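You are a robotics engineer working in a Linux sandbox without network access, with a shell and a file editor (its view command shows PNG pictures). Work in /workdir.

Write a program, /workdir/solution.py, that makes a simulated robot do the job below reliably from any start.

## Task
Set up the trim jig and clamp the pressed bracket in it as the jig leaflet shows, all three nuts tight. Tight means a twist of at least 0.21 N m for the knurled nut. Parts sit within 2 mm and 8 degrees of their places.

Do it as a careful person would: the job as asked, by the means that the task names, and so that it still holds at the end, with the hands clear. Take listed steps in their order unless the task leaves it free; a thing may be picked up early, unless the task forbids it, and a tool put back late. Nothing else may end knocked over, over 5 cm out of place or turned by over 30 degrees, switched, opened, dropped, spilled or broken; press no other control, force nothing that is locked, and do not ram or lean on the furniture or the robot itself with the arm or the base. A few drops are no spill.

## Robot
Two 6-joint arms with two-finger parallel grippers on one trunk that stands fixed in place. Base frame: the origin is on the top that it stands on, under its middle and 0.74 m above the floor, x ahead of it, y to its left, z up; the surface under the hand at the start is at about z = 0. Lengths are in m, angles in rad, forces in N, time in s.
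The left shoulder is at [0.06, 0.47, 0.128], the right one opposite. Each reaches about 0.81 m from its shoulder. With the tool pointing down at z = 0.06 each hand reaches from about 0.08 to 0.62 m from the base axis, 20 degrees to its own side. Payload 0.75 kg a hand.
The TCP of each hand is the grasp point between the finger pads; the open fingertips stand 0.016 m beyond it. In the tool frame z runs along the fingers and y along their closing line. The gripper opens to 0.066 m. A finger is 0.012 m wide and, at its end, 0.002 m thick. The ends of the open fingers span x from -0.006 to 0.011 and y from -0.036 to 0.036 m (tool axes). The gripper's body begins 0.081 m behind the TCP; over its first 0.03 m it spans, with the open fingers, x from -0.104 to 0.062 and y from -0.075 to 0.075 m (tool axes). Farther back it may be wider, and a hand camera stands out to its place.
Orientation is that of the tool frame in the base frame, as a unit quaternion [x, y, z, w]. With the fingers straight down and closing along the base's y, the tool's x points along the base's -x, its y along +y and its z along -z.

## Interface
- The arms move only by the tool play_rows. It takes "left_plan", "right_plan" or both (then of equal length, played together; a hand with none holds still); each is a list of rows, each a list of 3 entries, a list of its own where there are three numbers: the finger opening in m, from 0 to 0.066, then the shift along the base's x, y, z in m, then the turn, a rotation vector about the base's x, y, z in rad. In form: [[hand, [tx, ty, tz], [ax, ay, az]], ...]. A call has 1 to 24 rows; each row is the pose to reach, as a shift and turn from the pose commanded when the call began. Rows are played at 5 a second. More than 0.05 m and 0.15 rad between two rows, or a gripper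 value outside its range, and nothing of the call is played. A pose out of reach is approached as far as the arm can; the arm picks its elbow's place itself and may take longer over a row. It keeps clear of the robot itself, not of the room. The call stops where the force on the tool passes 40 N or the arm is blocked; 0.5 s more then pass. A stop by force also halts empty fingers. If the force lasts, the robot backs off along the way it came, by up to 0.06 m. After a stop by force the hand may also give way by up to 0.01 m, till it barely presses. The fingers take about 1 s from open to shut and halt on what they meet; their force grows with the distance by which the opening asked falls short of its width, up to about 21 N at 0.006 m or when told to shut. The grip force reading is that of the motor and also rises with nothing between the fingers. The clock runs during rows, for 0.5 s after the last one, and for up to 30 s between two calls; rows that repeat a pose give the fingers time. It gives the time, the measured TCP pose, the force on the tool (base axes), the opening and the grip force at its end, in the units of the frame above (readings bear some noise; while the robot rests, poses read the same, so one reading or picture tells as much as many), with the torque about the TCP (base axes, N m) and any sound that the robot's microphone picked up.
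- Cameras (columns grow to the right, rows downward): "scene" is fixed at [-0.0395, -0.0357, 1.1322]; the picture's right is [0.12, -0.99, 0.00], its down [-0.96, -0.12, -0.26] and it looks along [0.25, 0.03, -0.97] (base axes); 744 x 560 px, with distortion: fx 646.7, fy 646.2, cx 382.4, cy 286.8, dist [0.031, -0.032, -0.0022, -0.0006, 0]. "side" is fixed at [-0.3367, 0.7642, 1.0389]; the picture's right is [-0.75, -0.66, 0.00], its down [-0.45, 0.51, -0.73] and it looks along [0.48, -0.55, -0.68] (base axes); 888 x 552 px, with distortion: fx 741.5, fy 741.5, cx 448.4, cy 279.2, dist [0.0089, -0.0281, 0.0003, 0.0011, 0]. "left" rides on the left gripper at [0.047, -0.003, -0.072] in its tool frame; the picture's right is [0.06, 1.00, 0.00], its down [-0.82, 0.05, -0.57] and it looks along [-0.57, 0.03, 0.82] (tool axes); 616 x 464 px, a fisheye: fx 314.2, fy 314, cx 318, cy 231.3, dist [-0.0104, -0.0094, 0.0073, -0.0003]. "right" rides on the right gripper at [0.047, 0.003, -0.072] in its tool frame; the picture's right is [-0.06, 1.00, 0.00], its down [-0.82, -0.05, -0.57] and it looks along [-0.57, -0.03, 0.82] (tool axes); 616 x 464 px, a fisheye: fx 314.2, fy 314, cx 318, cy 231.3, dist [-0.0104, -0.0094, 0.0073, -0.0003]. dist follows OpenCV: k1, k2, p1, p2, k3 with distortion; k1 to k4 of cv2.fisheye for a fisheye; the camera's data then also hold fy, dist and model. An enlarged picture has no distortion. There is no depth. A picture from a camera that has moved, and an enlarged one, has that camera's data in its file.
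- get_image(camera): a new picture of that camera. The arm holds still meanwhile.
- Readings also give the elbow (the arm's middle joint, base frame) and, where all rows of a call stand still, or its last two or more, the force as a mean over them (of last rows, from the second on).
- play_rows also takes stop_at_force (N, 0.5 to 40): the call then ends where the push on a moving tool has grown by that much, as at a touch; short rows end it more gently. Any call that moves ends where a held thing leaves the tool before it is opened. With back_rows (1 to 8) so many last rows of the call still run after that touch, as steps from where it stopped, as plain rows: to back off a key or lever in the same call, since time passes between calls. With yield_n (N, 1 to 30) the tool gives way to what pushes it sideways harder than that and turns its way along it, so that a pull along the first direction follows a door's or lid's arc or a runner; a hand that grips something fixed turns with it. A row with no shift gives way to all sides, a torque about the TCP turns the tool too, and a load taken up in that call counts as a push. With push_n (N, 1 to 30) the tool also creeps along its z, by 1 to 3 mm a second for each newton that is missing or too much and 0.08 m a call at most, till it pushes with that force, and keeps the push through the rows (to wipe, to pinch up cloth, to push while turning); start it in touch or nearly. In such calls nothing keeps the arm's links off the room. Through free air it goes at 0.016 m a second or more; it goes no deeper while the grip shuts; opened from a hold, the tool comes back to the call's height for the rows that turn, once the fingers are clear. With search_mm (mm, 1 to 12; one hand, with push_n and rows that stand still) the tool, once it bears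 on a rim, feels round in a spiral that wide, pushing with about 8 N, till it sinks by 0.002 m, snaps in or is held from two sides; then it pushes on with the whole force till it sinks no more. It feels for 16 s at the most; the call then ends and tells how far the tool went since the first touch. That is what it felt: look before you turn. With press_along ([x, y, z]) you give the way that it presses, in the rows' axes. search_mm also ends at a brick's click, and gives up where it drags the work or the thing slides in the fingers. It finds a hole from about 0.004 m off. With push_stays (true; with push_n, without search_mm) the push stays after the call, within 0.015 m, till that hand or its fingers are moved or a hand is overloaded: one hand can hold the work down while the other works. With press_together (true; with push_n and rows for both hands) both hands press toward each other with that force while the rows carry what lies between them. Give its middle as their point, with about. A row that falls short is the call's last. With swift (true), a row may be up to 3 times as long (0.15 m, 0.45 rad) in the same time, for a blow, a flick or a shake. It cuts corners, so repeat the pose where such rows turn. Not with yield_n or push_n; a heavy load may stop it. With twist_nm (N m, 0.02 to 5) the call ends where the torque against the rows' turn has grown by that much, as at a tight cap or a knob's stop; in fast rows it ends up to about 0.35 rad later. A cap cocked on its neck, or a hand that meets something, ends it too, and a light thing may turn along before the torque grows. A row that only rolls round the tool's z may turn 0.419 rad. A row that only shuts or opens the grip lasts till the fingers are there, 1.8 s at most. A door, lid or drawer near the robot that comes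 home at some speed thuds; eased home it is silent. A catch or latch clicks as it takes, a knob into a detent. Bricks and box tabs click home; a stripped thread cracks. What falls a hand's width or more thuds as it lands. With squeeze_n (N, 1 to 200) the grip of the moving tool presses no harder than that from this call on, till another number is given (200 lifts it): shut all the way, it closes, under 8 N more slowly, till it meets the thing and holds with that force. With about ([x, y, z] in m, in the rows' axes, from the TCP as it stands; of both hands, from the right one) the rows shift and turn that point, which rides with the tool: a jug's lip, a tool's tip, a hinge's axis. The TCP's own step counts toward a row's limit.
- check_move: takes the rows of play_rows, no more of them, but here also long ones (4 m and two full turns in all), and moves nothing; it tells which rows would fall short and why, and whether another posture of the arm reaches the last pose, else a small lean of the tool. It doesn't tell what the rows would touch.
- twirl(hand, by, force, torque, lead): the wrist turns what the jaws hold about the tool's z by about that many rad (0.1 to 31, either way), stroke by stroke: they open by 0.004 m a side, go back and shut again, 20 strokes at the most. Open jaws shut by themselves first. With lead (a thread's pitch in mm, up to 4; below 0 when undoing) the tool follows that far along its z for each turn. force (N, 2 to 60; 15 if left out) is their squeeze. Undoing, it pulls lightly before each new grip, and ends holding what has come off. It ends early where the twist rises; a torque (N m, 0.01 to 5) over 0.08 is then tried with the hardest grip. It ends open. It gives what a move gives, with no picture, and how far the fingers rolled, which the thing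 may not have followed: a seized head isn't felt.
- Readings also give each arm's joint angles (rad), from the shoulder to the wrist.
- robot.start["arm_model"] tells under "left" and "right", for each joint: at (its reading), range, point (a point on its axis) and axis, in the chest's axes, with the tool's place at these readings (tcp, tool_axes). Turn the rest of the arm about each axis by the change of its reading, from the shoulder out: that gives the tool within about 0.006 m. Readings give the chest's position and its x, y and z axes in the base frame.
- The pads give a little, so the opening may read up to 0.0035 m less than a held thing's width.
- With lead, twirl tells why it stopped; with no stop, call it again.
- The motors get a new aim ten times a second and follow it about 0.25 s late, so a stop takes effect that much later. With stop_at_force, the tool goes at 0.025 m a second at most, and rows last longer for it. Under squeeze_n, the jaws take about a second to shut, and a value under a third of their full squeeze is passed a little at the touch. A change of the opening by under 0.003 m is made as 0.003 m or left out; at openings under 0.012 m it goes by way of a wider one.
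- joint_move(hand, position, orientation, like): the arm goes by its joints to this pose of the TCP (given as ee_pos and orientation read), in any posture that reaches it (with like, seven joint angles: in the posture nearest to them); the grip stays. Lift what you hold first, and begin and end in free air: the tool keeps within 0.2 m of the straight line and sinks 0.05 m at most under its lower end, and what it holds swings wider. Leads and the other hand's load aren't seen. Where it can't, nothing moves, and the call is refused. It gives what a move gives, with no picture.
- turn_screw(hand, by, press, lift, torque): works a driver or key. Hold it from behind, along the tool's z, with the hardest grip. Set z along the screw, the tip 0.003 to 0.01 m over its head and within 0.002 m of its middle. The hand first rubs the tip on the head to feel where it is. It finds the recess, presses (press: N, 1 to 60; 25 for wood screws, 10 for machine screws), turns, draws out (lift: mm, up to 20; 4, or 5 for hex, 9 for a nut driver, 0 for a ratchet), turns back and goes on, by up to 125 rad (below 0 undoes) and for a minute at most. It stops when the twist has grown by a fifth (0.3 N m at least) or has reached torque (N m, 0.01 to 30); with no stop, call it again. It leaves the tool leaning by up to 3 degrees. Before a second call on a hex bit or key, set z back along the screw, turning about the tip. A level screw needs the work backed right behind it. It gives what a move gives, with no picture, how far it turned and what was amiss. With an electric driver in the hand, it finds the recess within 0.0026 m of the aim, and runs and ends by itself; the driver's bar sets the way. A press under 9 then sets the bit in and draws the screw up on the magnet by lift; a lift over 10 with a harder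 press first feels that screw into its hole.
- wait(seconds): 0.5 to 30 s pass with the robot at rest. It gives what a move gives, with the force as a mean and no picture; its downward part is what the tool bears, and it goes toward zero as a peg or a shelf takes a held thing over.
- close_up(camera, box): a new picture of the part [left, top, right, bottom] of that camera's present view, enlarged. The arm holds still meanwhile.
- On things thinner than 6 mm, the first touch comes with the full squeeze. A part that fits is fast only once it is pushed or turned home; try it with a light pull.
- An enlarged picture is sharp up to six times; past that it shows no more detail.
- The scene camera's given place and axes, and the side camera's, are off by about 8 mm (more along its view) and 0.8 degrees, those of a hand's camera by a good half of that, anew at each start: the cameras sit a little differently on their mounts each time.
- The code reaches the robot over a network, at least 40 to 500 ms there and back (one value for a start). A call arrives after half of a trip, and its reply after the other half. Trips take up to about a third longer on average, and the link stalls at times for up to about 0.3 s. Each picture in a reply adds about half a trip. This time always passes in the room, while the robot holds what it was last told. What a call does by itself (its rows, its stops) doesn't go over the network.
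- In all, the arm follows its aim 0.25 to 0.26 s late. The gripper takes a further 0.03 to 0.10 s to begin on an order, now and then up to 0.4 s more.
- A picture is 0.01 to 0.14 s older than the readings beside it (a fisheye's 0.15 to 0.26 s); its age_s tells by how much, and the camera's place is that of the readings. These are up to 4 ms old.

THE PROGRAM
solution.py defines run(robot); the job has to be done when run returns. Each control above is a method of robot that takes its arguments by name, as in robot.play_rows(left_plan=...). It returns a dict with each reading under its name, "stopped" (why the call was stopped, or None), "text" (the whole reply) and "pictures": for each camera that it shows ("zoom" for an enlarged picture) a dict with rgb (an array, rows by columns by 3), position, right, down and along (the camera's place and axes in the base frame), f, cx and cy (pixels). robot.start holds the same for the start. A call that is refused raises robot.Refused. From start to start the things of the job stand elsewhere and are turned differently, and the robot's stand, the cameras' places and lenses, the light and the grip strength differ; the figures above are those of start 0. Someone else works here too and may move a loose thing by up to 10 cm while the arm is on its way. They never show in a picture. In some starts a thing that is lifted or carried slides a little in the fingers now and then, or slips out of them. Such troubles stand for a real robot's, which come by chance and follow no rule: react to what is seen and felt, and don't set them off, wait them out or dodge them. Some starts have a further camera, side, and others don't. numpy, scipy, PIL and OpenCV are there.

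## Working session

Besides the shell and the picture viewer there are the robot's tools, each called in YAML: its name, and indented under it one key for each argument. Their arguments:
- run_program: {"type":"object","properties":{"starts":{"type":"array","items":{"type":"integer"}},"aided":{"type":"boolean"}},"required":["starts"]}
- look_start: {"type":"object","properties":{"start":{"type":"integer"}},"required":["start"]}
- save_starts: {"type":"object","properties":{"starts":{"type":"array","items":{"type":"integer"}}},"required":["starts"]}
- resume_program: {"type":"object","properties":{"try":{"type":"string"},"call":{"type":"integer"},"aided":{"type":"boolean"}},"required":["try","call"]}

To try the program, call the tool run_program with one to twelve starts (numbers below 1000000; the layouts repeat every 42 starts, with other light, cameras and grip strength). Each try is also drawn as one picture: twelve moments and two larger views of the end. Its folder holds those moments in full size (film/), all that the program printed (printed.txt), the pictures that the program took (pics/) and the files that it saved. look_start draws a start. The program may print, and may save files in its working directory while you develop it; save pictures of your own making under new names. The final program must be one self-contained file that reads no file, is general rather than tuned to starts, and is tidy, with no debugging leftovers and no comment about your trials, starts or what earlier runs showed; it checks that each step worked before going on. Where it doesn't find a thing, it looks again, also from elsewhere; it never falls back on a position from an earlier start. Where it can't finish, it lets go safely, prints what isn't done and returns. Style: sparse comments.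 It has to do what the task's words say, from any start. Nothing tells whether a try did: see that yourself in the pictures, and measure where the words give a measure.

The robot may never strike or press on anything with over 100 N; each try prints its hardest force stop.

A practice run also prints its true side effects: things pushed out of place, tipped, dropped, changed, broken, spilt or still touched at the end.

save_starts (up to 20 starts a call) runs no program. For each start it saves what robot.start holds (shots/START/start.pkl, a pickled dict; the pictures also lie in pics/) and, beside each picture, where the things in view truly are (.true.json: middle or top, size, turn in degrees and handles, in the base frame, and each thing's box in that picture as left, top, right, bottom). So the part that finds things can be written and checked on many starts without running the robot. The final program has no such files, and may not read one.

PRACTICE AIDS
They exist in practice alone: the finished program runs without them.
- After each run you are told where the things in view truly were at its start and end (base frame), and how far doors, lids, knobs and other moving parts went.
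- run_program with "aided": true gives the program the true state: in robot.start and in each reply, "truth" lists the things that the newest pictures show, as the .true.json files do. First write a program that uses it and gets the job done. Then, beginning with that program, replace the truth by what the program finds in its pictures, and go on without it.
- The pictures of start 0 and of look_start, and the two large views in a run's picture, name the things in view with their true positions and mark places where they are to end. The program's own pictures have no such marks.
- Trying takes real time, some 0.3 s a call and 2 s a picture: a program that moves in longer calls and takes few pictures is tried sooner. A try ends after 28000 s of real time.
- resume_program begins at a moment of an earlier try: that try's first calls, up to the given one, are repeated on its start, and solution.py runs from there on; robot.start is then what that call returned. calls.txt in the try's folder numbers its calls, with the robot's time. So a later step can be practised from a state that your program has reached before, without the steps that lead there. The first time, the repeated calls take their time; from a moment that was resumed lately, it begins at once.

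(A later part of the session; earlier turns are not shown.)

```bash
cd /workdir && wc -l src/*.py && cat src/00_head.py src/10_arm.py
```

```text
    98 src/00_head.py
   244 src/10_arm.py
   165 src/15_shapes.py
   119 src/20_view.py
   104 src/25_fit.py
   110 src/30_calib.py
    53 src/35_colour.py
   168 src/40_world.py
    79 src/42_kinds.py
   288 src/45_find.py
   169 src/50_plan.py
   123 src/60_cell.py
   220 src/70_handle.py
   212 src/80_job.py
  2152 total
"""Sets up the trim jig and clamps the bracket in it, in the leaflet's order."""
from contextlib import suppress
from copy import copy
from functools import cache
from itertools import product

import cv2
import numpy as np
from numpy.lib.stride_tricks import sliding_window_view
from scipy.ndimage import grey_dilation, grey_opening, map_coordinates
from scipy.optimize import least_squares
from scipy.spatial.transform import Rotation

MM = 1e-3
X, Y, Z = np.eye(3)
DOWN = np.diag([-1.0, 1.0, -1.0])


class Trouble(Exception):
    """A step did not work out."""


class Lost(Trouble):
    """A part is not where it was taken to be."""

    def __init__(self, part, p):
        super().__init__('the %s is not where it should be' % part.kind.name)
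        self.part, self.p = part, p


# ---------------------------------------------------------------- poses

def unit(v):
    return v / np.maximum(np.linalg.norm(v, axis=-1, keepdims=True), 1e-12)


def turn(w):
    return Rotation.from_rotvec(w).as_matrix()


def turn_of(R):
    return Rotation.from_matrix(R).as_rotvec()


def spin(axis, a):
    """Rotation(s) by a about coordinate axis 0, 1 or 2."""
    a = np.asarray(a, float)
    R = np.zeros(a.shape + (3, 3))
    i, j = (axis + 1) % 3, (axis + 2) % 3
    R[..., axis, axis] = 1
    R[..., i, i] = R[..., j, j] = np.cos(a)
    R[..., j, i] = np.sin(a)
    R[..., i, j] = -np.sin(a)
    return R


def pose(p=(0, 0, 0), R=np.eye(3)):
    p, R = np.asarray(p, float), np.asarray(R, float)
    T = np.zeros(np.broadcast_shapes(p.shape[:-1], R.shape[:-2]) + (4, 4))
    T[..., :3, :3], T[..., :3, 3], T[..., 3, 3] = R, p, 1
    return T


def flat(x, y, yaw, z=0.0):
    return pose((x, y, z), spin(2, yaw))


def inv(T):
    Rt = np.swapaxes(T[..., :3, :3], -1, -2)
    return pose(-(Rt @ T[..., :3, 3:])[..., 0], Rt)


def apply(T, P):
    return np.asarray(P) @ T[:3, :3].T + T[:3, 3]


def shifted(T, d):
    return pose(T[..., :3, 3] + d, T[..., :3, :3])


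def twist(x):
    return pose(x[:3], turn(x[3:6]))


def yaw_of(T):
    return np.arctan2(T[1, 0], T[0, 0])


def angle(a, b):
    return np.arccos(np.clip(unit(a) @ unit(b), -1, 1))


def frame_along(z, x=X):
    """Rotation whose third axis is z and whose first axis is nearest to x."""
    z = unit(np.asarray(z, float))
    y = np.cross(z, x if abs(unit(x) @ z) < 0.999 else Y)
    y = unit(y)
    return np.column_stack([np.cross(y, z), y, z])
# ---------------------------------------------------------------- arms

UPPER, CRANK, FOREARM, HAND = 0.3, 0.0595, 0.3, 0.1998
Q_LOW = np.array([-2.6, -1.5, 0.50, -2.2, 0.22, -2.93])
Q_HIGH = np.array([2.6, 1.16, 2.85, 2.2, 2.10, 2.93])
OPEN, PAD_GIVE = 0.066, 1.6 * MM
SLIP = np.array([0.9, 1.5, 1.5, 2.2, 2.0, 1.5]) * MM
TRUST = np.array([0.7, 0.8, 0.7, 0.5, 0.5, 0.5])
SUBSETS = (np.arange(1, 64)[:, None] >> np.arange(6) & 1).astype(bool)


class Arm:
    """One arm. Joint angles and poses are the calibrated ones; those of the robot's own model are called plain."""

    def __init__(self, robot, name):
        self.robot, self.name = robot, name
        start = robot.start
        model = start['arm_model'][name]
        chest = np.array(start['chest position'])
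        self.base = np.array(model['point'][1]) + np.round(chest, 3)
        self.side = np.sign(self.base[1])
        self.signs = np.array([-1, 1, 1, -1, 1, -1.0]) if model['axis'][0][2] < 0 else np.ones(6)
        tool = pose(np.array(model['tcp']) + chest, np.array(model['tool_axes']).T)
        self.nominal_mount = inv(tool) @ given_pose(start['pictures'][name])
        self.nominal_mount[:3, :3] = Rotation.from_matrix(self.nominal_mount[:3, :3]).as_matrix()
        self.offsets, self.mount_error, self.stand = np.zeros(6), np.zeros(6), np.eye(4)
        self.opening = min(start[name + '_grip_width'], OPEN)
        self.load, self.drags = 0.0, [0.05]
        self.read(start)
        self.lose_track()

    def plain_links(self, q):
        """Frames of the upper arm, the forearm and the tool."""
        R1 = spin(2, q[..., 0]) @ spin(1, q[..., 1])
        R2 = R1 @ spin(1, q[..., 2])
        R = R2 @ spin(2, q[..., 3]) @ spin(1, q[..., 4]) @ spin(2, q[..., 5])
        elbow = self.base + R1 @ np.array([CRANK, 0, UPPER])
        tcp = elbow + R2[..., 2] * FOREARM + R[..., 2] * HAND
        return pose(self.base, R1), pose(elbow, R2), pose(tcp, R)

    def links(self, q):
        return [self.stand @ T for T in self.plain_links(q)]

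    def plain_fk(self, q):
        return self.plain_links(np.asarray(q))[2]

    def fk(self, q):
        return self.stand @ self.plain_fk(q)

    def ik(self, T):
        """Joint angles for pose(s) T, and their distance from the nearest limit."""
        return self.plain_ik(inv(self.stand) @ T)

    def plain_ik(self, T):
        R = T[..., :3, :3]
        w = T[..., :3, 3] - R[..., 2] * HAND - self.base
        upper, crank = np.hypot(UPPER, CRANK), np.arctan2(CRANK, UPPER)
        cos = ((w ** 2).sum(-1) - upper ** 2 - FOREARM ** 2) / (2 * upper * FOREARM)
        bend = np.arccos(np.clip(cos, -1, 1))
        q0 = np.arctan2(w[..., 1], w[..., 0])
        q1 = (np.arctan2(np.hypot(w[..., 0], w[..., 1]), w[..., 2]) - crank
              - np.arctan2(FOREARM * np.sin(bend), upper + FOREARM * np.cos(bend)))
        M = np.swapaxes(spin(2, q0) @ spin(1, q1 + bend + crank), -1, -2) @ R
        q = np.stack([q0, q1, bend + crank, np.arctan2(M[..., 1, 2], M[..., 0, 2]),
                      np.arccos(np.clip(M[..., 2, 2], -1, 1)),
                      np.arctan2(M[..., 2, 1], -M[..., 2, 0])], -1)
        return q, np.minimum(q - Q_LOW, Q_HIGH - q).min(-1)

    def jacobian(self, q, point=None):
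        upper, fore, tool = self.links(q)
        point = tool[:3, 3] if point is None else point
        wrist = fore[:3, 3] + fore[:3, 2] * FOREARM
        axes = np.array([Z, fore[:3, 1], fore[:3, 1], fore[:3, 2],
                         fore[:3, :3] @ spin(2, q[3])[:, 1], tool[:3, 2]])
        pivots = np.array([upper[:3, 3], upper[:3, 3], fore[:3, 3], wrist, wrist, wrist])
        return np.vstack([np.cross(axes, point - pivots).T, axes.T])

    @property
    def q(self):
        return self.reading + self.offsets

    @property
    def tool(self):
        return self.fk(self.q)

    @property
    def mount(self):
        return pose(self.mount_error[:3]) @ self.nominal_mount @ pose(R=turn(self.mount_error[3:]))

    def read(self, reply):
        q = np.delete(reply[self.name + '_joint angles'], 2) * self.signs
        J = self.jacobian(q)[:3]
        miss = reply[self.name + '_ee_pos'] - self.plain_fk(q)[:3, 3]
        self.reading = q + np.linalg.solve(J.T @ J + 0.02 * np.eye(6), J.T @ miss)
        self.width = reply[self.name + '_grip_width']
        self.torque = np.array(reply[self.name + '_wrist_torque'])
        self.reply = reply

    def slack(self, q):
        """How far each joint hangs from its aim under gravity, and half its dead band."""
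        _, fore, tool = self.plain_links(q)
        out = spin(2, q[0])[:, 0]
        elbow, tip = (fore[:3, 3] - self.base) @ out, (tool[:3, 3] - self.base) @ out
        wrist = elbow + FOREARM * fore[:3, 2] @ out
        torque = 9.81 * (0.65 * elbow + 0.845 * wrist + 0.30 * tip) - 6.0
        sag = np.array([0.3, 22.5 + 3.3 * torque, 6.0, 0.5, 0.3, 0.3]) * MM
        band = np.array([3.2, 19.5 + 2.0 * torque, 8.0, 3.0, 3.6, 3.4]) * MM
        return sag + self.give(q, -9.81 * self.load * Z), band

    def give(self, q, force, point=None):
        """Joint deflection under a force on the tool."""
        return self.jacobian(q, point)[:3].T @ force / np.array([250, 265, 227, 80, 90, 60.0])

    def sync(self, q):
        """Goes to q by an absolute move, after which the commanded pose is known."""
        aim = q - self.offsets - self.slack(q)[0]
        T = self.plain_fk(aim)
        self.read(self.robot.joint_move(
            hand=self.name, position=T[:3, 3].tolist(), like=np.insert(aim * self.signs, 2, 0).tolist(),
            orientation=Rotation.from_matrix(T[:3, :3]).as_quat().tolist()))
        self.aim, self.command, self.wander, self.lost = aim, T, np.zeros(6), False

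    def lose_track(self):
        """After a move that the robot ended itself, the commanded pose can only be guessed."""
        self.aim = self.reading - self.slack(self.q)[0]
        self.command, self.wander, self.lost = self.plain_fk(self.aim), np.zeros(6), True

    def play(self, aims, openings=None, **options):
        """Plays joint aims as rows. Returns why the call was stopped, or None."""
        openings = [self.opening] * len(aims) if openings is None else openings
        steps, last = [], self.aim
        for aim, opening in zip(aims, openings):
            n, most = int(abs(aim[5] - last[5])) + 1, 0.146 if (aim - last)[:5].any() else 0.41
            while True:
                between = np.linspace(last, aim, n + 1)
                T = self.plain_fk(between)
                excess = max(np.linalg.norm(np.diff(T[:, :3, 3], axis=0), axis=1).max() / 0.048,
                             np.linalg.norm(turn_of((T[1:] @ inv(T[:-1]))[:, :3, :3]), axis=1).max() / most)
                if excess <= 1:
                    break
                n = max(n + 1, int(n * excess))
            steps += [(q, opening) for q in between[1:]]
            last = aim
        for i in range(0, len(steps), 24):
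            A, chunk = self.command, steps[i:i + 24]
            rows = [[float(opening), (B[:3, 3] - A[:3, 3]).round(4).tolist(),
                     turn_of(B[:3, :3] @ A[:3, :3].T).round(4).tolist()]
                    for B, opening in ((self.plain_fk(aim), opening) for aim, opening in chunk)]
            self.read(self.robot.play_rows(**{self.name + '_plan': rows}, **options))
            self.aim, self.opening = chunk[-1]
            self.command = pose(A[:3, 3] + rows[-1][1], turn(rows[-1][2]) @ A[:3, :3])
            if self.reply['stopped'] or 'out of reach' in self.reply['text']:
                self.lose_track()
                return self.reply['stopped'] or 'out of reach'
        return None

    def aim_for(self, q, way):
        """The aim that drags each joint to q in the given direction."""
        sag, band = self.slack(q)
        return q - self.offsets - sag - self.wander + way * band

    def follow(self, path, opening=None, push=None, rest=1, **options):
        """Follows joint waypoints, leading each joint by its dead band."""
        aims, last, way = [], self.q, np.zeros(6)
        for q in path:
            moving = np.abs(q - last) > 0.6 * MM
            way = np.where(moving, np.sign(q - last), way)
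            if not aims:
                aims.append(self.aim_for(last, 0.8 * way))
            aims.append(self.aim_for(q, way))
            last = np.where(moving, q, last)
        if push is not None:
            aims += [aims[-1] + self.give(q, push) * f for f in (0.5, 1.0)]
        aims += [aims[-1]] * rest
        stopped = self.play(aims, None if opening is None else [opening] * len(aims), **options)
        if push is None and not stopped:
            self.learn(q, way)
        return stopped

    def learn(self, q, way):
        limit = np.inf if self.lost else 15 * MM
        self.wander = np.clip(self.wander + (self.q - q) * np.abs(way) * TRUST, -limit, limit)

    def line(self, T, step=0.03, start=None):
        """Joint waypoints on the straight line to pose T."""
        A = self.tool if start is None else start
        d, w = T[:3, 3] - A[:3, 3], turn_of(T[:3, :3] @ A[:3, :3].T)
        n = int(max(np.linalg.norm(d) / step, np.linalg.norm(w) / (3 * step))) + 1
        f = np.arange(1, n + 1)[:, None] / n
        q, margin = self.ik(pose(A[:3, 3] + f * d, turn(f * w) @ A[:3, :3]))
        if margin.min() < -0.09:
            raise Trouble('a pose is out of reach')
        return list(q)

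    def miss(self, T, point):
        return np.r_[apply(T, point) - apply(self.tool, point), turn_of(T[:3, :3] @ self.tool[:3, :3].T)]

    def nudge(self, T, point, tolerance):
        """One small move toward T. Joints stick and slip, so only those that are worth it are moved."""
        J = self.jacobian(self.q, apply(self.tool, point))
        Jw, error = J / tolerance[:, None], self.miss(T, point) / tolerance
        best = (np.inf, None, None)
        for joints in SUBSETS:
            step = np.zeros(6)
            step[joints] = np.linalg.solve(Jw[:, joints].T @ Jw[:, joints] + np.eye(joints.sum()) * 100,
                                           Jw[:, joints].T @ error)
            aim = np.where(joints, self.aim_for(self.q + step, np.sign(step)), self.aim)
            travel = np.linalg.norm(J[:3] @ (aim - self.aim))
            cost = (((Jw @ step - error) ** 2).sum() + ((Jw * SLIP * joints) ** 2).sum()
                    + min(travel, 0.015) * 0.06 * MM / tolerance[0] ** 2)
            best = min(best, (cost, step, aim), key=lambda b: b[0])
        goal = self.q + best[1]
        stopped = self.play([best[2]] * 2)
        if not stopped:
            self.learn(goal, np.sign(best[1]))
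        return stopped

    def settle(self, T, point=(0, 0, 0), across=0.6 * MM, along=1.0 * MM, lean=0.015, tries=8):
        """Small corrections till the given point of the tool is where pose T puts it."""
        for _ in range(tries + 1):
            miss = self.miss(T, point)
            if np.hypot(*miss[:2]) < across and abs(miss[2]) < along and np.linalg.norm(miss[3:]) < lean:
                return True
            if _ == tries or self.nudge(T, point, np.array([across, across, along, lean, lean, lean])):
                return False

    def dip(self, depth, point, force):
        """Lowers a point of the tool by the shoulder alone, then presses and stirs it so that it finds a chamfer."""
        q, way, tip = self.q, np.eye(6)[1], apply(self.tool, point)
        step = way * depth / -self.jacobian(q, tip)[2, 1]
        aims = [self.aim_for(q + f * step, way) for f in (0, 0.5, 1)]
        stirs = [self.give(q, -min(k / 2 + 0.5, 1) * force * Z, tip) + self.give(q, stir * spin(2, 1.2 * k) @ X, tip) * (1 - way)
                 for k, stir in enumerate([0] * 2 + [2.0] * 3 + [3.5] * 11 + [1.5, 0, 0])]
        return self.play(aims + [aims[-1] + stir for stir in stirs])

    def roll(self, to, **options):
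        return self.play([np.r_[self.aim[:5], to - self.offsets[5]]] * 2, **options)

    def grip(self, opening):
        return self.play([self.aim], [opening])

    def holds(self, width):
        """Whether the shut fingers have something of about this width between them."""
        return self.opening == 0 and abs(self.width + PAD_GIVE - width) < 3.5 * MM
```

```bash
cd /workdir && cat src/40_world.py src/42_kinds.py src/50_plan.py
```

```text
# ---------------------------------------------------------------- the room, and moving in it

FAR = 0.025
TABLE = np.array([(-0.38, -0.592), (0.385, 0.58)])  # from the plate's middle; walls stand at the right and beyond


def shell(low, high, step):
    """Points on the faces of a box."""
    grid = np.stack(np.meshgrid(*(np.linspace(a, b, int(np.ceil((b - a) / step)) + 1) for a, b in zip(low, high))), -1)
    grid = grid.reshape(-1, len(low))
    return grid[(np.isclose(grid, low) | np.isclose(grid, high)).any(1)]


def finger_points():
    points = []
    for z in np.array([16, 13, 10, 6, 1, -5, -12, -20, -29, -39, -50, -62, -74]) * MM:
        x0, x1, y0, y1 = (np.interp(z, FINGER[:, 0], column) for column in FINGER.T[1:])
        step = 3.5 * MM + (16 * MM - z) / 9
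        points.append(np.c_[(ring := shell((x0, y0), (x1, y1), step)), np.full(len(ring), z)])
    return np.vstack(points)


FINGER_POINTS = finger_points()
BODY_POINTS = np.vstack([shell((-36, -75, -108), (36, 75, -78), 15), shell((-110, -26, -138), (-36, 26, -93), 15),
                         shell((36, -18, -95), (63, 18, -71), 13)]) * MM


def hand_points(opening):
    """Points on the hand in the tool frame, and the room that each needs beyond what a fingertip needs."""
    finger = FINGER_POINTS + Y * opening / 2
    points = np.vstack([finger, finger * (1, -1, 1), BODY_POINTS])
    return points, np.clip(-0.07 * points[:, 2], 0, 6 * MM)


class Part:
    def __init__(self, kind, T):
        self.kind, self.T, self.seat = kind, T, None
        self.snug, self.twists = False, []

    @property
    def middle(self):
        return apply(self.T, self.kind.shape.middle)


class World:
    """What is known to stand where."""

    def __init__(self, arms):
        self.robot_body = [(MAST, pose())] + [(SHOULDER, pose(arm.base * (1, 1, 0))) for arm in arms]
        self.fixtures = {PLATE: np.eye(4)}
        self.parts = []

    @property
    def plate(self):
        return self.fixtures[PLATE]

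    @property
    def table(self):
        return self.plate[:2, 3] + TABLE

    def loose(self, kind=None):
        return [part for part in self.parts if part.seat is None and kind in (None, part.kind)]

    def missing(self, kind):
        return len(kind.seats) - sum(part.kind is kind for part in self.parts)

    def free_seats(self, kind):
        taken = [part.seat for part in self.parts if part.kind is kind]
        return {i: self.plate @ T for i, T in enumerate(kind.seats) if i not in taken}

    def note_seat(self, part):
        """Notes in which seat the part sits, if in any. A nut counts as seated once it is on its stud."""
        kind, part.seat = part.kind, None
        marks = kind.shape.box * (0, 0, 1) if kind.round else kind.skin
        for i, seat in self.free_seats(kind).items():
            for T in seat @ kind.symmetries[::24 if kind.round else 1]:
                off = apply(part.T, marks) - apply(T, marks)
                rise = off[:, 2] - (np.clip(off[0, 2], 0, kind.short) if kind is NUTS else 0)
                if np.linalg.norm(off[:, :2], axis=1).max() < 2.8 * MM and np.abs(rise - 0.4 * MM).max() < 2 * MM:
                    part.seat, part.T = i, shifted(seat, (off[0, 2] - rise[0]) * Z)
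                    return

    def without(self, *parts):
        world = copy(self)
        world.parts = [other for other in self.parts if other not in parts]
        return world

    def things(self, *without):
        return (self.robot_body + list(self.fixtures.items())
                + [(part.kind.shape, part.T) for part in self.parts if part not in without])

    def gaps(self, P, *without):
        """Distance from each point to the nearest thing, cut off at FAR."""
        (_, right), (beyond, _) = self.table
        gap = np.minimum(np.minimum(P[..., 2], FAR), np.minimum(P[..., 1] - right, beyond - P[..., 0]))
        low, high = (f(P.reshape(-1, 3), 0) for f in (np.min, np.max))
        for shape, T in self.things(*without):
            middle, half = apply(T, shape.middle), np.abs(T[:3, :3]) @ (shape.box[1] - shape.middle) + FAR
            if (middle + half < low).any() or (middle - half > high).any():
                continue
            near = P[..., 2] < middle[2] + half[2]
            for k in (0, 1):
                near &= np.abs(P[..., k] - middle[k]) < half[k]
            if near.any():
                gap[near] = np.minimum(gap[near], shape.distance(apply(inv(T), P[near]), FAR))
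        return gap

    def room(self, arm, q, opening, *without, load=None):
        """The least clearance of the arm, and of points that it carries, at each set of joint angles."""
        _, fore, tool = arm.links(np.atleast_2d(q))
        points, need = hand_points(opening)
        if load is not None:
            points, need = np.vstack([points, load]), np.r_[need, np.zeros(len(load))]
        P = points @ np.swapaxes(tool[:, :3, :3], 1, 2) + tool[:, None, :3, 3]
        gap = np.minimum(self.gaps(P, *without), SHOULDER_GUARD.distance(P - arm.base * (1, 1, 0), FAR))
        gap = np.where(gap < FAR, gap - need, FAR).min(1)
        links = np.concatenate([T[:, None, :3, 3] + T[:, None, :3, 2] * along[:, None] for T, along in
                                ((tool, np.linspace(-0.13, -0.22, 5)), (fore, np.linspace(0.1, 0.3, 8)))], 1)
        ball = np.vstack([np.eye(3), -np.eye(3)]) * 0.03
        wide = self.gaps(links[:, :, None] + ball, *without).min((1, 2))
        return np.minimum(gap, np.where(wide < FAR, wide - 0.012, FAR))


def resampled(path, arm):
    """Joint angles along a path of waypoints, close enough together to check for collisions."""
    out = []
    for a, b in zip(path, path[1:]):
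        sweep = np.abs(b - a) @ np.array([0.55, 0.55, 0.45, 0.25, 0.25, 0.12])
        out.append(np.linspace(a, b, int(sweep / 0.015) + 2))
    return np.vstack(out)


def raised(arm, q, rise):
    """Joint angles with the hand higher up, and drawn in where the reach asks for it."""
    T = arm.fk(q)
    inward = unit((arm.base - T[:3, 3]) * (1, 1, 0))
    options, margin = arm.ik(shifted(T, rise * Z + np.linspace(0, rise, 6)[:, None] * inward))
    return options[(margin > 0).argmax()] if (margin > 0).any() else None


def route(world, arm, start, goal, opening, *without, load=None):
    """Waypoints from start to goal with the most room, or None."""
    ends = world.room(arm, np.array([start, goal]), opening, *without, load=load)
    high = lambda q: np.r_[q[0], arm.ik(pose(arm.base * (1, 1, 0) + (0.27, 0, 0.26), DOWN))[0][1:5], q[5]]
    best = (-np.inf, None)
    for level, home in ((0, 0), (0.11, 0), (0.14, 0), (0.18, 0), (0.23, 0), (0.18, 1), (0.23, 1)):
        a, b = (raised(arm, q, max(level - arm.fk(q)[2, 3], 0)) if level else q for q in (start, goal))
        if a is None or b is None:
            continue
        path = [start, a] + [high(a), high(b)] * home + [b, goal]
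        points = resampled(path, arm)
        tcp = arm.fk(points)[:, :3, 3]
        wanted = np.minimum(0.018, np.minimum(*(end + 0.25 * np.linalg.norm(tcp - tcp[i], axis=1) - 3 * MM
                                                for end, i in zip(ends, (0, -1)))))
        room = world.room(arm, points, opening, *without, load=load)
        spare = (room - wanted).min()
        if spare > best[0] and room.min() > min(ends.min(), 4 * MM) - 2 * MM:
            best = spare, [q for q, before in zip(path[1:], path) if np.abs(q - before).max() > 1e-3] or [goal]
        if best[0] >= 0:
            break
    return best[1]


def view_poses(arm, point, distance, steepness, headings):
    """Tool poses from which the camera sees the point, clear of the fingers, from these directions."""
    R = spin(2, headings) @ spin(1, steepness + 0.38 - np.pi / 2) @ DOWN
    sight = spin(2, headings) @ np.array([np.cos(steepness), 0, -np.sin(steepness)])
    return pose(point - distance * sight - R @ arm.mount[:3, 3], R)
# ---------------------------------------------------------------- the kinds of parts

class Hold:
    """A way to hold a part: the pads' point (tool x, z) lies on the part's point; all in mm and degrees."""

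    def __init__(self, point, pad, pitch, width, cost=0.0, frame=np.eye(3), final=True):
        R = frame @ spin(1, -np.radians(pitch)) @ DOWN
        self.G = pose((np.array(point) - R @ (pad[0], 0, pad[1])) * MM, R)
        self.width, self.cost, self.final = width * MM, cost, final

    def at(self, G):
        hold = copy(self)
        hold.G = G
        return hold


PITCHES = (0, 15, -15, 28, -28, 40, -40, 50, -50, 62, -62, 76, -76, 90, -90, 110, -110, 130, -130, 155, -155, 180)
END_ON = (-15, -28, -40)  # the camera looks along the part and sees its lean poorly
ENDWISE = spin(0, np.pi / 2)


def peg_holds(width, length, heights):
    holds = [Hold((0, 0, height), pad, pitch, width, cost + extra + 0.2 * (pitch in END_ON), final=abs(pitch) < 65)
             for height, cost in heights for pad, extra in (((3.5, 7), 0), ((4.5, 10.5), 0.08)) for pitch in PITCHES]
    holds += [Hold((0, 0, 6), (4.5, 12.5), pitch, 11.8, 0.9, final=False) for pitch in (90, -90, 70, -70, 110, -110)]
    if length < 50:
        holds.append(Hold((0, 0, length / 2), (4, 9), 0, length, 0.8, ENDWISE, False))
    return holds


def bar_holds(points, pad, width, frame):
    return [Hold(point, pad, pitch, width, cost + abs(pitch) / 150, frame @ spin(2, yaw))
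            for point, cost in points for yaw in (0, np.pi) for pitch in PITCHES[:7]]


class Kind:
    """A kind of part. Its seats are given in the plate's frame. It slides into them over the depth, is let go
    short of them by so much, and then falls by so much (all in mm)."""

    def __init__(self, name, shape, colour, mass, seats, depth, holds, flips=False, short=0, fall=0):
        self.name, self.shape, self.colour, self.mass = name, shape, colour, mass
        self.seats = [at(*seat[:3]) @ flat(0, 0, np.radians(seat[3]) if seat[3:] else 0) for seat in seats]
        self.depth, self.short, self.fall, self.holds = depth * MM, short * MM, fall * MM, holds
        self.round = isinstance(shape.solids[0][0], Turned)
        self.symmetries = pose(R=spin(2, np.arange(24 if self.round else 1) * np.pi / 12))
        if flips:
            over = pose(shape.middle * (0, 0, 2), spin(0, np.pi))
            self.symmetries = np.concatenate([self.symmetries, over @ self.symmetries])
        step = max(shape.radius / 25, 0.8 * MM)
        grid = np.stack(np.meshgrid(*(np.arange(a + step / 2, b, step) for a, b in shape.box.T)), -1).reshape(-1, 3)
        self.body = grid[shape.distance(grid) < 0]
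        self.centre = self.body.mean(0) * ((0, 0, 1) if self.round else 1)
        lines = shape.edges(X)[:, :3]
        if self.round:
            lines = np.vstack([lines @ spin(2, a) for a in np.arange(4) * np.pi / 4])
        self.skin = lines[np.unique(np.floor(lines / (4 * MM)), axis=0, return_index=True)[1]]


RESTS = Kind('rest button', REST, 'black', 0.07, [(32, 0, 6), (-32, 96, 6), (-32, -96, 6)], 12,
             peg_holds(22, 32, [(24.5, 0), (28, 0.2), (20, 0.1)]))
PINS = Kind('locating pin', PIN, 'brass', 0.08, [(32, 96, 6), (32, -96, 6)], 12,
            peg_holds(22, 46, [(24.5, 0), (28, 0.2), (20, 0.1)]))
HEELS = Kind('heel post', HEEL, 'blue', 0.07, [(96, 0, 6), (-96, 96, 6), (-96, -96, 6)], 12,
             peg_holds(22, 40, [(26, 0), (30, 0.2), (20, 0.1)]))
GUIDES = Kind('guide post', GUIDE, 'red', 0.06, [(0, 128, 6), (0, -128, 6)], 12,
              peg_holds(20.7, 72, [(38, 0), (50, 0.1), (26, 0.1)]))
BRACKETS = Kind('bracket', BRACKET, 'grey', 0.25, [(0, 0, 38)], 14,
                bar_holds([((0, 0, 18), 0), ((0, 20, 18), 0.5), ((0, -20, 18), 0.5)], (3.5, 7), 40, spin(2, np.pi / 2)))
STRAPS = Kind('strap', STRAP, 'grey', 0.06, [(x, y, 41, 180 * (x > 0)) for x, y in STUDS], 25.7,
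              bar_holds([((-5, 0, 5), 0), ((-20, 0, 5), 0.3), ((10, 0, 5), 0.3)], (4.5, 12.5), 24, np.eye(3)), True)
WASHERS = Kind('washer', WASHER, 'grey', 0.01, [(x, y, 51) for x, y in STUDS], 15.7,
               [Hold((0, 0, 2), (4.5, z), pitch, 24, cost + abs(pitch) / 150)
                for z, cost in ((11, 0), (14.7, 0.4)) for pitch in PITCHES[:7]], True, short=3, fall=3)
NUTS = Kind('nut', NUT, 'brass', 0.04, [(x, y, 55) for x, y in STUDS], 11.7,
            [Hold((0, 0, 11.5 if abs(pitch) < 120 else 8.5), pad, pitch, 27.5, cost, final=abs(pitch) < 65)
             for pad, cost in (((3.5, 7), 0), ((4.5, 11), 0.08)) for pitch in PITCHES]
            + [Hold((0, 0, 8.5), (4, 9), 0, 17, 0.8, ENDWISE, False)], short=7.4)
PEGS = [RESTS, PINS, HEELS, GUIDES]
ORDER = PEGS + [BRACKETS, STRAPS, WASHERS, NUTS]
# ---------------------------------------------------------------- planning how a part gets to its seat

LIFT = 0.045
GAPES = (15 * MM, 7 * MM)


class Place:
    """A pose for a part. One on a fixture is reached by sliding down over the depth."""

    def __init__(self, T, cost=0.0, fixture=None, depth=0.0, seat=None):
        self.T, self.cost, self.fixture, self.depth, self.seat = T, cost, fixture, depth, seat


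class Stance:
    """How an arm holds a part at a place."""

    def __init__(self, arm, hold, place, symmetry, opening):
        self.arm, self.hold, self.place, self.symmetry, self.opening = arm, hold, place, symmetry, opening
        self.tool = place.T @ symmetry @ hold.G


def way_in(T):
    """The direction from which open fingers come to pose(s) T: as nearly from above as they can."""
    return unit(Z - T[..., 2:3, 1] * T[..., :3, 1])


def reach_costs(arm, T, mass):
    """The cost of working at tool poses T, as far as the arm alone goes."""
    margin = np.minimum(arm.ik(T)[1], arm.ik(shifted(T, LIFT * way_in(T)))[1] + 0.03)
    tilt = np.arccos(np.clip(-T[..., 2, 2], -1, 1))
    burden = 50 * mass ** 2 * ramp(np.linalg.norm(T[..., :2, 3] - arm.base[:2], axis=-1), 0.52, 0.6)
    cost = 0.3 * tilt ** 2 + 0.5 * ramp(margin, 0.25, 0) ** 2 + np.abs(T[..., 2, 1]) + burden
    return np.where((margin > 0) & (tilt < 1.15) & (np.abs(T[..., 2, 1]) < 0.6), cost, np.inf)


def room_costs(world, arm, T, width, *without):
    """The cost of the narrowness at tool poses T and above them, and the best opening for each."""
    poses = shifted(T[:, None], np.array([0, 0.3, 1])[:, None] * LIFT * way_in(T)[:, None])
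    q = arm.ik(poses)[0].reshape(-1, 6)
    costs, openings = np.full(len(T), np.inf), np.zeros(len(T))
    shut = world.room(arm, q[::3], width, *without)
    for gape, extra in zip(GAPES, (0, 0.25)):
        if costs.min() > extra + 0.1:
            opening = min(width + gape, OPEN)
            room = np.minimum(shut, world.room(arm, q, opening, *without).reshape(len(T), -1).min(1))
            cost = np.where(room > 0.6 * MM, extra + 0.8 * ramp(room, 0.009, 0) ** 2 + ramp(room, 0.003, 0), np.inf)
            openings[cost < costs], costs = opening, np.minimum(cost, costs)
    return costs, openings


def is_free(world, part, T, margin):
    """Whether the other loose parts leave room for the part at pose T and above it."""
    P = apply(T, part.kind.skin) + np.arange(0.003, LIFT, 0.007)[:, None, None] * Z
    return all(other.kind.shape.distance(apply(inv(other.T), P)).min() > margin for other in world.parts
               if other is not part and other.seat is None and np.linalg.norm(other.middle - T[:3, 3]) < 0.25)


def seats_for(world, kind):
    """The places at which parts of this kind are still to be let go."""
    return [Place(shifted(T, kind.short * Z), 0, PLATE, kind.depth - kind.short, i) for i, T in world.free_seats(kind).items()]


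def table_spots(world, part, count):
    """Free spots on the table: spread out, roomy and near the middle."""
    P = level_grid((0.13, -0.4), (0.52, 0.45), 0.0, 0.01).reshape(-1, 3)
    reach = np.linalg.norm((part.kind.skin - part.kind.centre)[:, :2], axis=1).max()
    around = np.vstack([circle(0, 0, 12, r / MM, 12)[:, :3] for r in np.linspace(0.01, reach + 0.028, 4)])
    room = world.gaps(P[:, None] + around, part).min(1)
    worth = np.where(room > 3 * MM, room * 10 - np.abs(P[:, 1] - 0.01), -np.inf)
    spots = []
    while len(spots) < count and worth.max() > -np.inf:
        spots.append(P[worth.argmax()])
        worth[np.linalg.norm(P - spots[-1], axis=1) < 0.06 + 0.025 * len(spots)] = -np.inf
    return spots


def stopovers(world, part):
    """Places where the part can be set down and taken anew."""
    kind, places = part.kind, []
    if kind in PEGS:
        wanted = [tuple(np.round(T[:2, 3] / MM)) for peg in PEGS for T in peg.seats]
        holes = [(PLATE, at(*xy, 6), 0.3) for xy in HOLES if xy not in wanted]
        holes += [(RACK, at(*xy, 7), 0.1) for xy in RACK_HOLES if RACK in world.fixtures]
        places += [Place(world.fixtures[fixture] @ T, cost, fixture, kind.depth) for fixture, T, cost in holes]
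    for p in table_spots(world, part, 6):
        if part.T[2, 2] < -0.9 and kind in (RESTS, NUTS):
            places.append(Place(pose(p + kind.shape.box[1, 2] * Z, spin(0, np.pi)), 0.3))
        for yaw in np.arange(8) * np.pi / 4:
            if kind not in PEGS and (yaw == 0 or not kind.round):
                places.append(Place(flat(*p[:2], yaw), 0.1))
            if kind in PEGS or kind is NUTS:
                R = spin(2, yaw) @ spin(1, np.pi / 2)
                places.append(Place(pose(p + kind.shape.box[1, 0] * Z - R @ kind.centre, R), 0.6))
    return [place for place in places if is_free(world, part, place.T, 4 * MM)]


def plan_drag(world, arms, part):
    """An arm and two poses of its shut fingers, whose corner hooks a part's top and draws it toward more room."""
    skin, world = apply(part.T, part.kind.skin), world.without(part)
    top, foot = skin[skin[:, 2] > skin[:, 2].max() - 2 * MM].mean(0), np.r_[part.middle[:2], skin[:, 2].min()]
    around = np.vstack([circle(0, 0, z, r, 16)[:, :3] for z in (7, 18, 30) for r in (18, 26, 36)]) + foot
    moves = [length * spin(2, a) @ X for length in (0.018, 0.03, 0.045) for a in np.arange(16) * np.pi / 8]
    moves.sort(key=lambda move: 0.01 * np.linalg.norm(move) - np.minimum(world.gaps(around + move), 6 * MM).mean())
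    least = min(world.gaps(skin + 2 * MM * Z).min(), 0) - MM
    for move in moves:
        way = np.linspace(0, move, 4)
        if world.gaps(skin + 2 * MM * Z + way[:, None]).min() < least:
            continue
        for lean, arm, heading in product((-0.5, 0.5, -0.25, 0.25), arms, np.arange(8) * np.pi / 4):
            R = spin(2, heading) @ spin(1, lean) @ DOWN
            corner = min((R @ (x, 0, FINGER[-1, 0]) for x in FINGER[-1, 1:3]), key=lambda corner: corner[2])
            T = pose(top + way - corner, R)
            q, margin = arm.ik(np.concatenate([shifted(T[:1], LIFT * Z), T]))
            if margin.min() > 0.05 and world.room(arm, q, 0).min() > 0.6 * MM:
                return arm, T[0], T[-1]
    return None


def plan(world, arms, part, goals, stops=(), held=None, shunned=()):
    """The cheapest transfers, as pairs of stances, that bring a part to one of the goals, and their cost.

    held is the arm and hold where the part is in a hand already. Collisions are checked only where it matters."""
    kind = part.kind
    goals = [goal for goal in goals if is_free(world, part, goal.T, 1.5 * MM)]
    if not goals or not (held or is_free(world, part, part.T, -1.5 * MM)):
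        return np.inf, None
    places = [Place(part.T), *stops, *goals]
    holds = ([held[1]] if held else []) + kind.holds
    grips = [(arm, hold) for arm in arms for hold in holds]
    tools = np.array([place.T for place in places])[:, None, None] @ kind.symmetries @ np.array([h.G for h in holds])[:, None]
    costs = np.concatenate([reach_costs(arm, tools, kind.mass) for arm in arms], 1)
    for i, place in enumerate(places):
        if place.seat is not None:
            costs[i, [not hold.final for _, hold in grips]] = np.inf
    for arm, T in shunned:
        alike = np.abs(tools - T).max((-2, -1)) < 0.3
        alike &= np.linalg.norm(tools[..., :3, 3] - T[:3, 3], axis=-1) < 0.012
        costs[:, arms.index(arm) * len(holds):][:, :len(holds)] += 0.7 * alike
    checked = {}
    if held:
        costs[0] = np.inf
        costs[0, grips.index(held), 0], checked[0, grips.index(held)] = 0, np.zeros(len(kind.symmetries))
    fixed = np.array([hold.cost + 1 for _, hold in grips])
    extra = np.array([place.cost for place in places])
    while True:
        least = costs.min(2)
        ways = least[:, None] + least[None] + fixed
        step = ways.min(2) + extra
        step[len(places) - len(goals):] = step[:, 0] = np.inf
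        total, paths = step[0], [[0, i] for i in range(len(places))]
        for _ in range(3 * bool(stops)):
            via = (total[:, None] + step).argmin(0)
            longer = total[via] + step[via, np.arange(len(places))]
            paths = [paths[v] + [i] if longer[i] < total[i] else paths[i] for i, v in enumerate(via)]
            total = np.minimum(total, longer)
        goal = len(places) - len(goals) + total[-len(goals):].argmin()
        if total[goal] == np.inf:
            return np.inf, None
        used = [(i, ways[a, b].argmin()) for a, b in zip(paths[goal], paths[goal][1:]) for i in (a, b)]
        unchecked = [key for key in used if key not in checked]
        if not unchecked:
            break
        for i, g in unchecked[:1] + [key for key in unchecked[1:] if key[0] == goal]:
            (arm, hold), possible = grips[g], np.isfinite(costs[i, g])
            checked[i, g] = np.zeros(len(possible))
            narrow, checked[i, g][possible] = room_costs(world, arm, tools[i, g % len(holds), possible], hold.width, part)
            costs[i, g, possible] += narrow
    stances = [Stance(*grips[g], places[i], kind.symmetries[k := costs[i, g].argmin()], checked[i, g][k]) for i, g in used]
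    return total[goal], list(zip(stances[::2], stances[1::2]))
```

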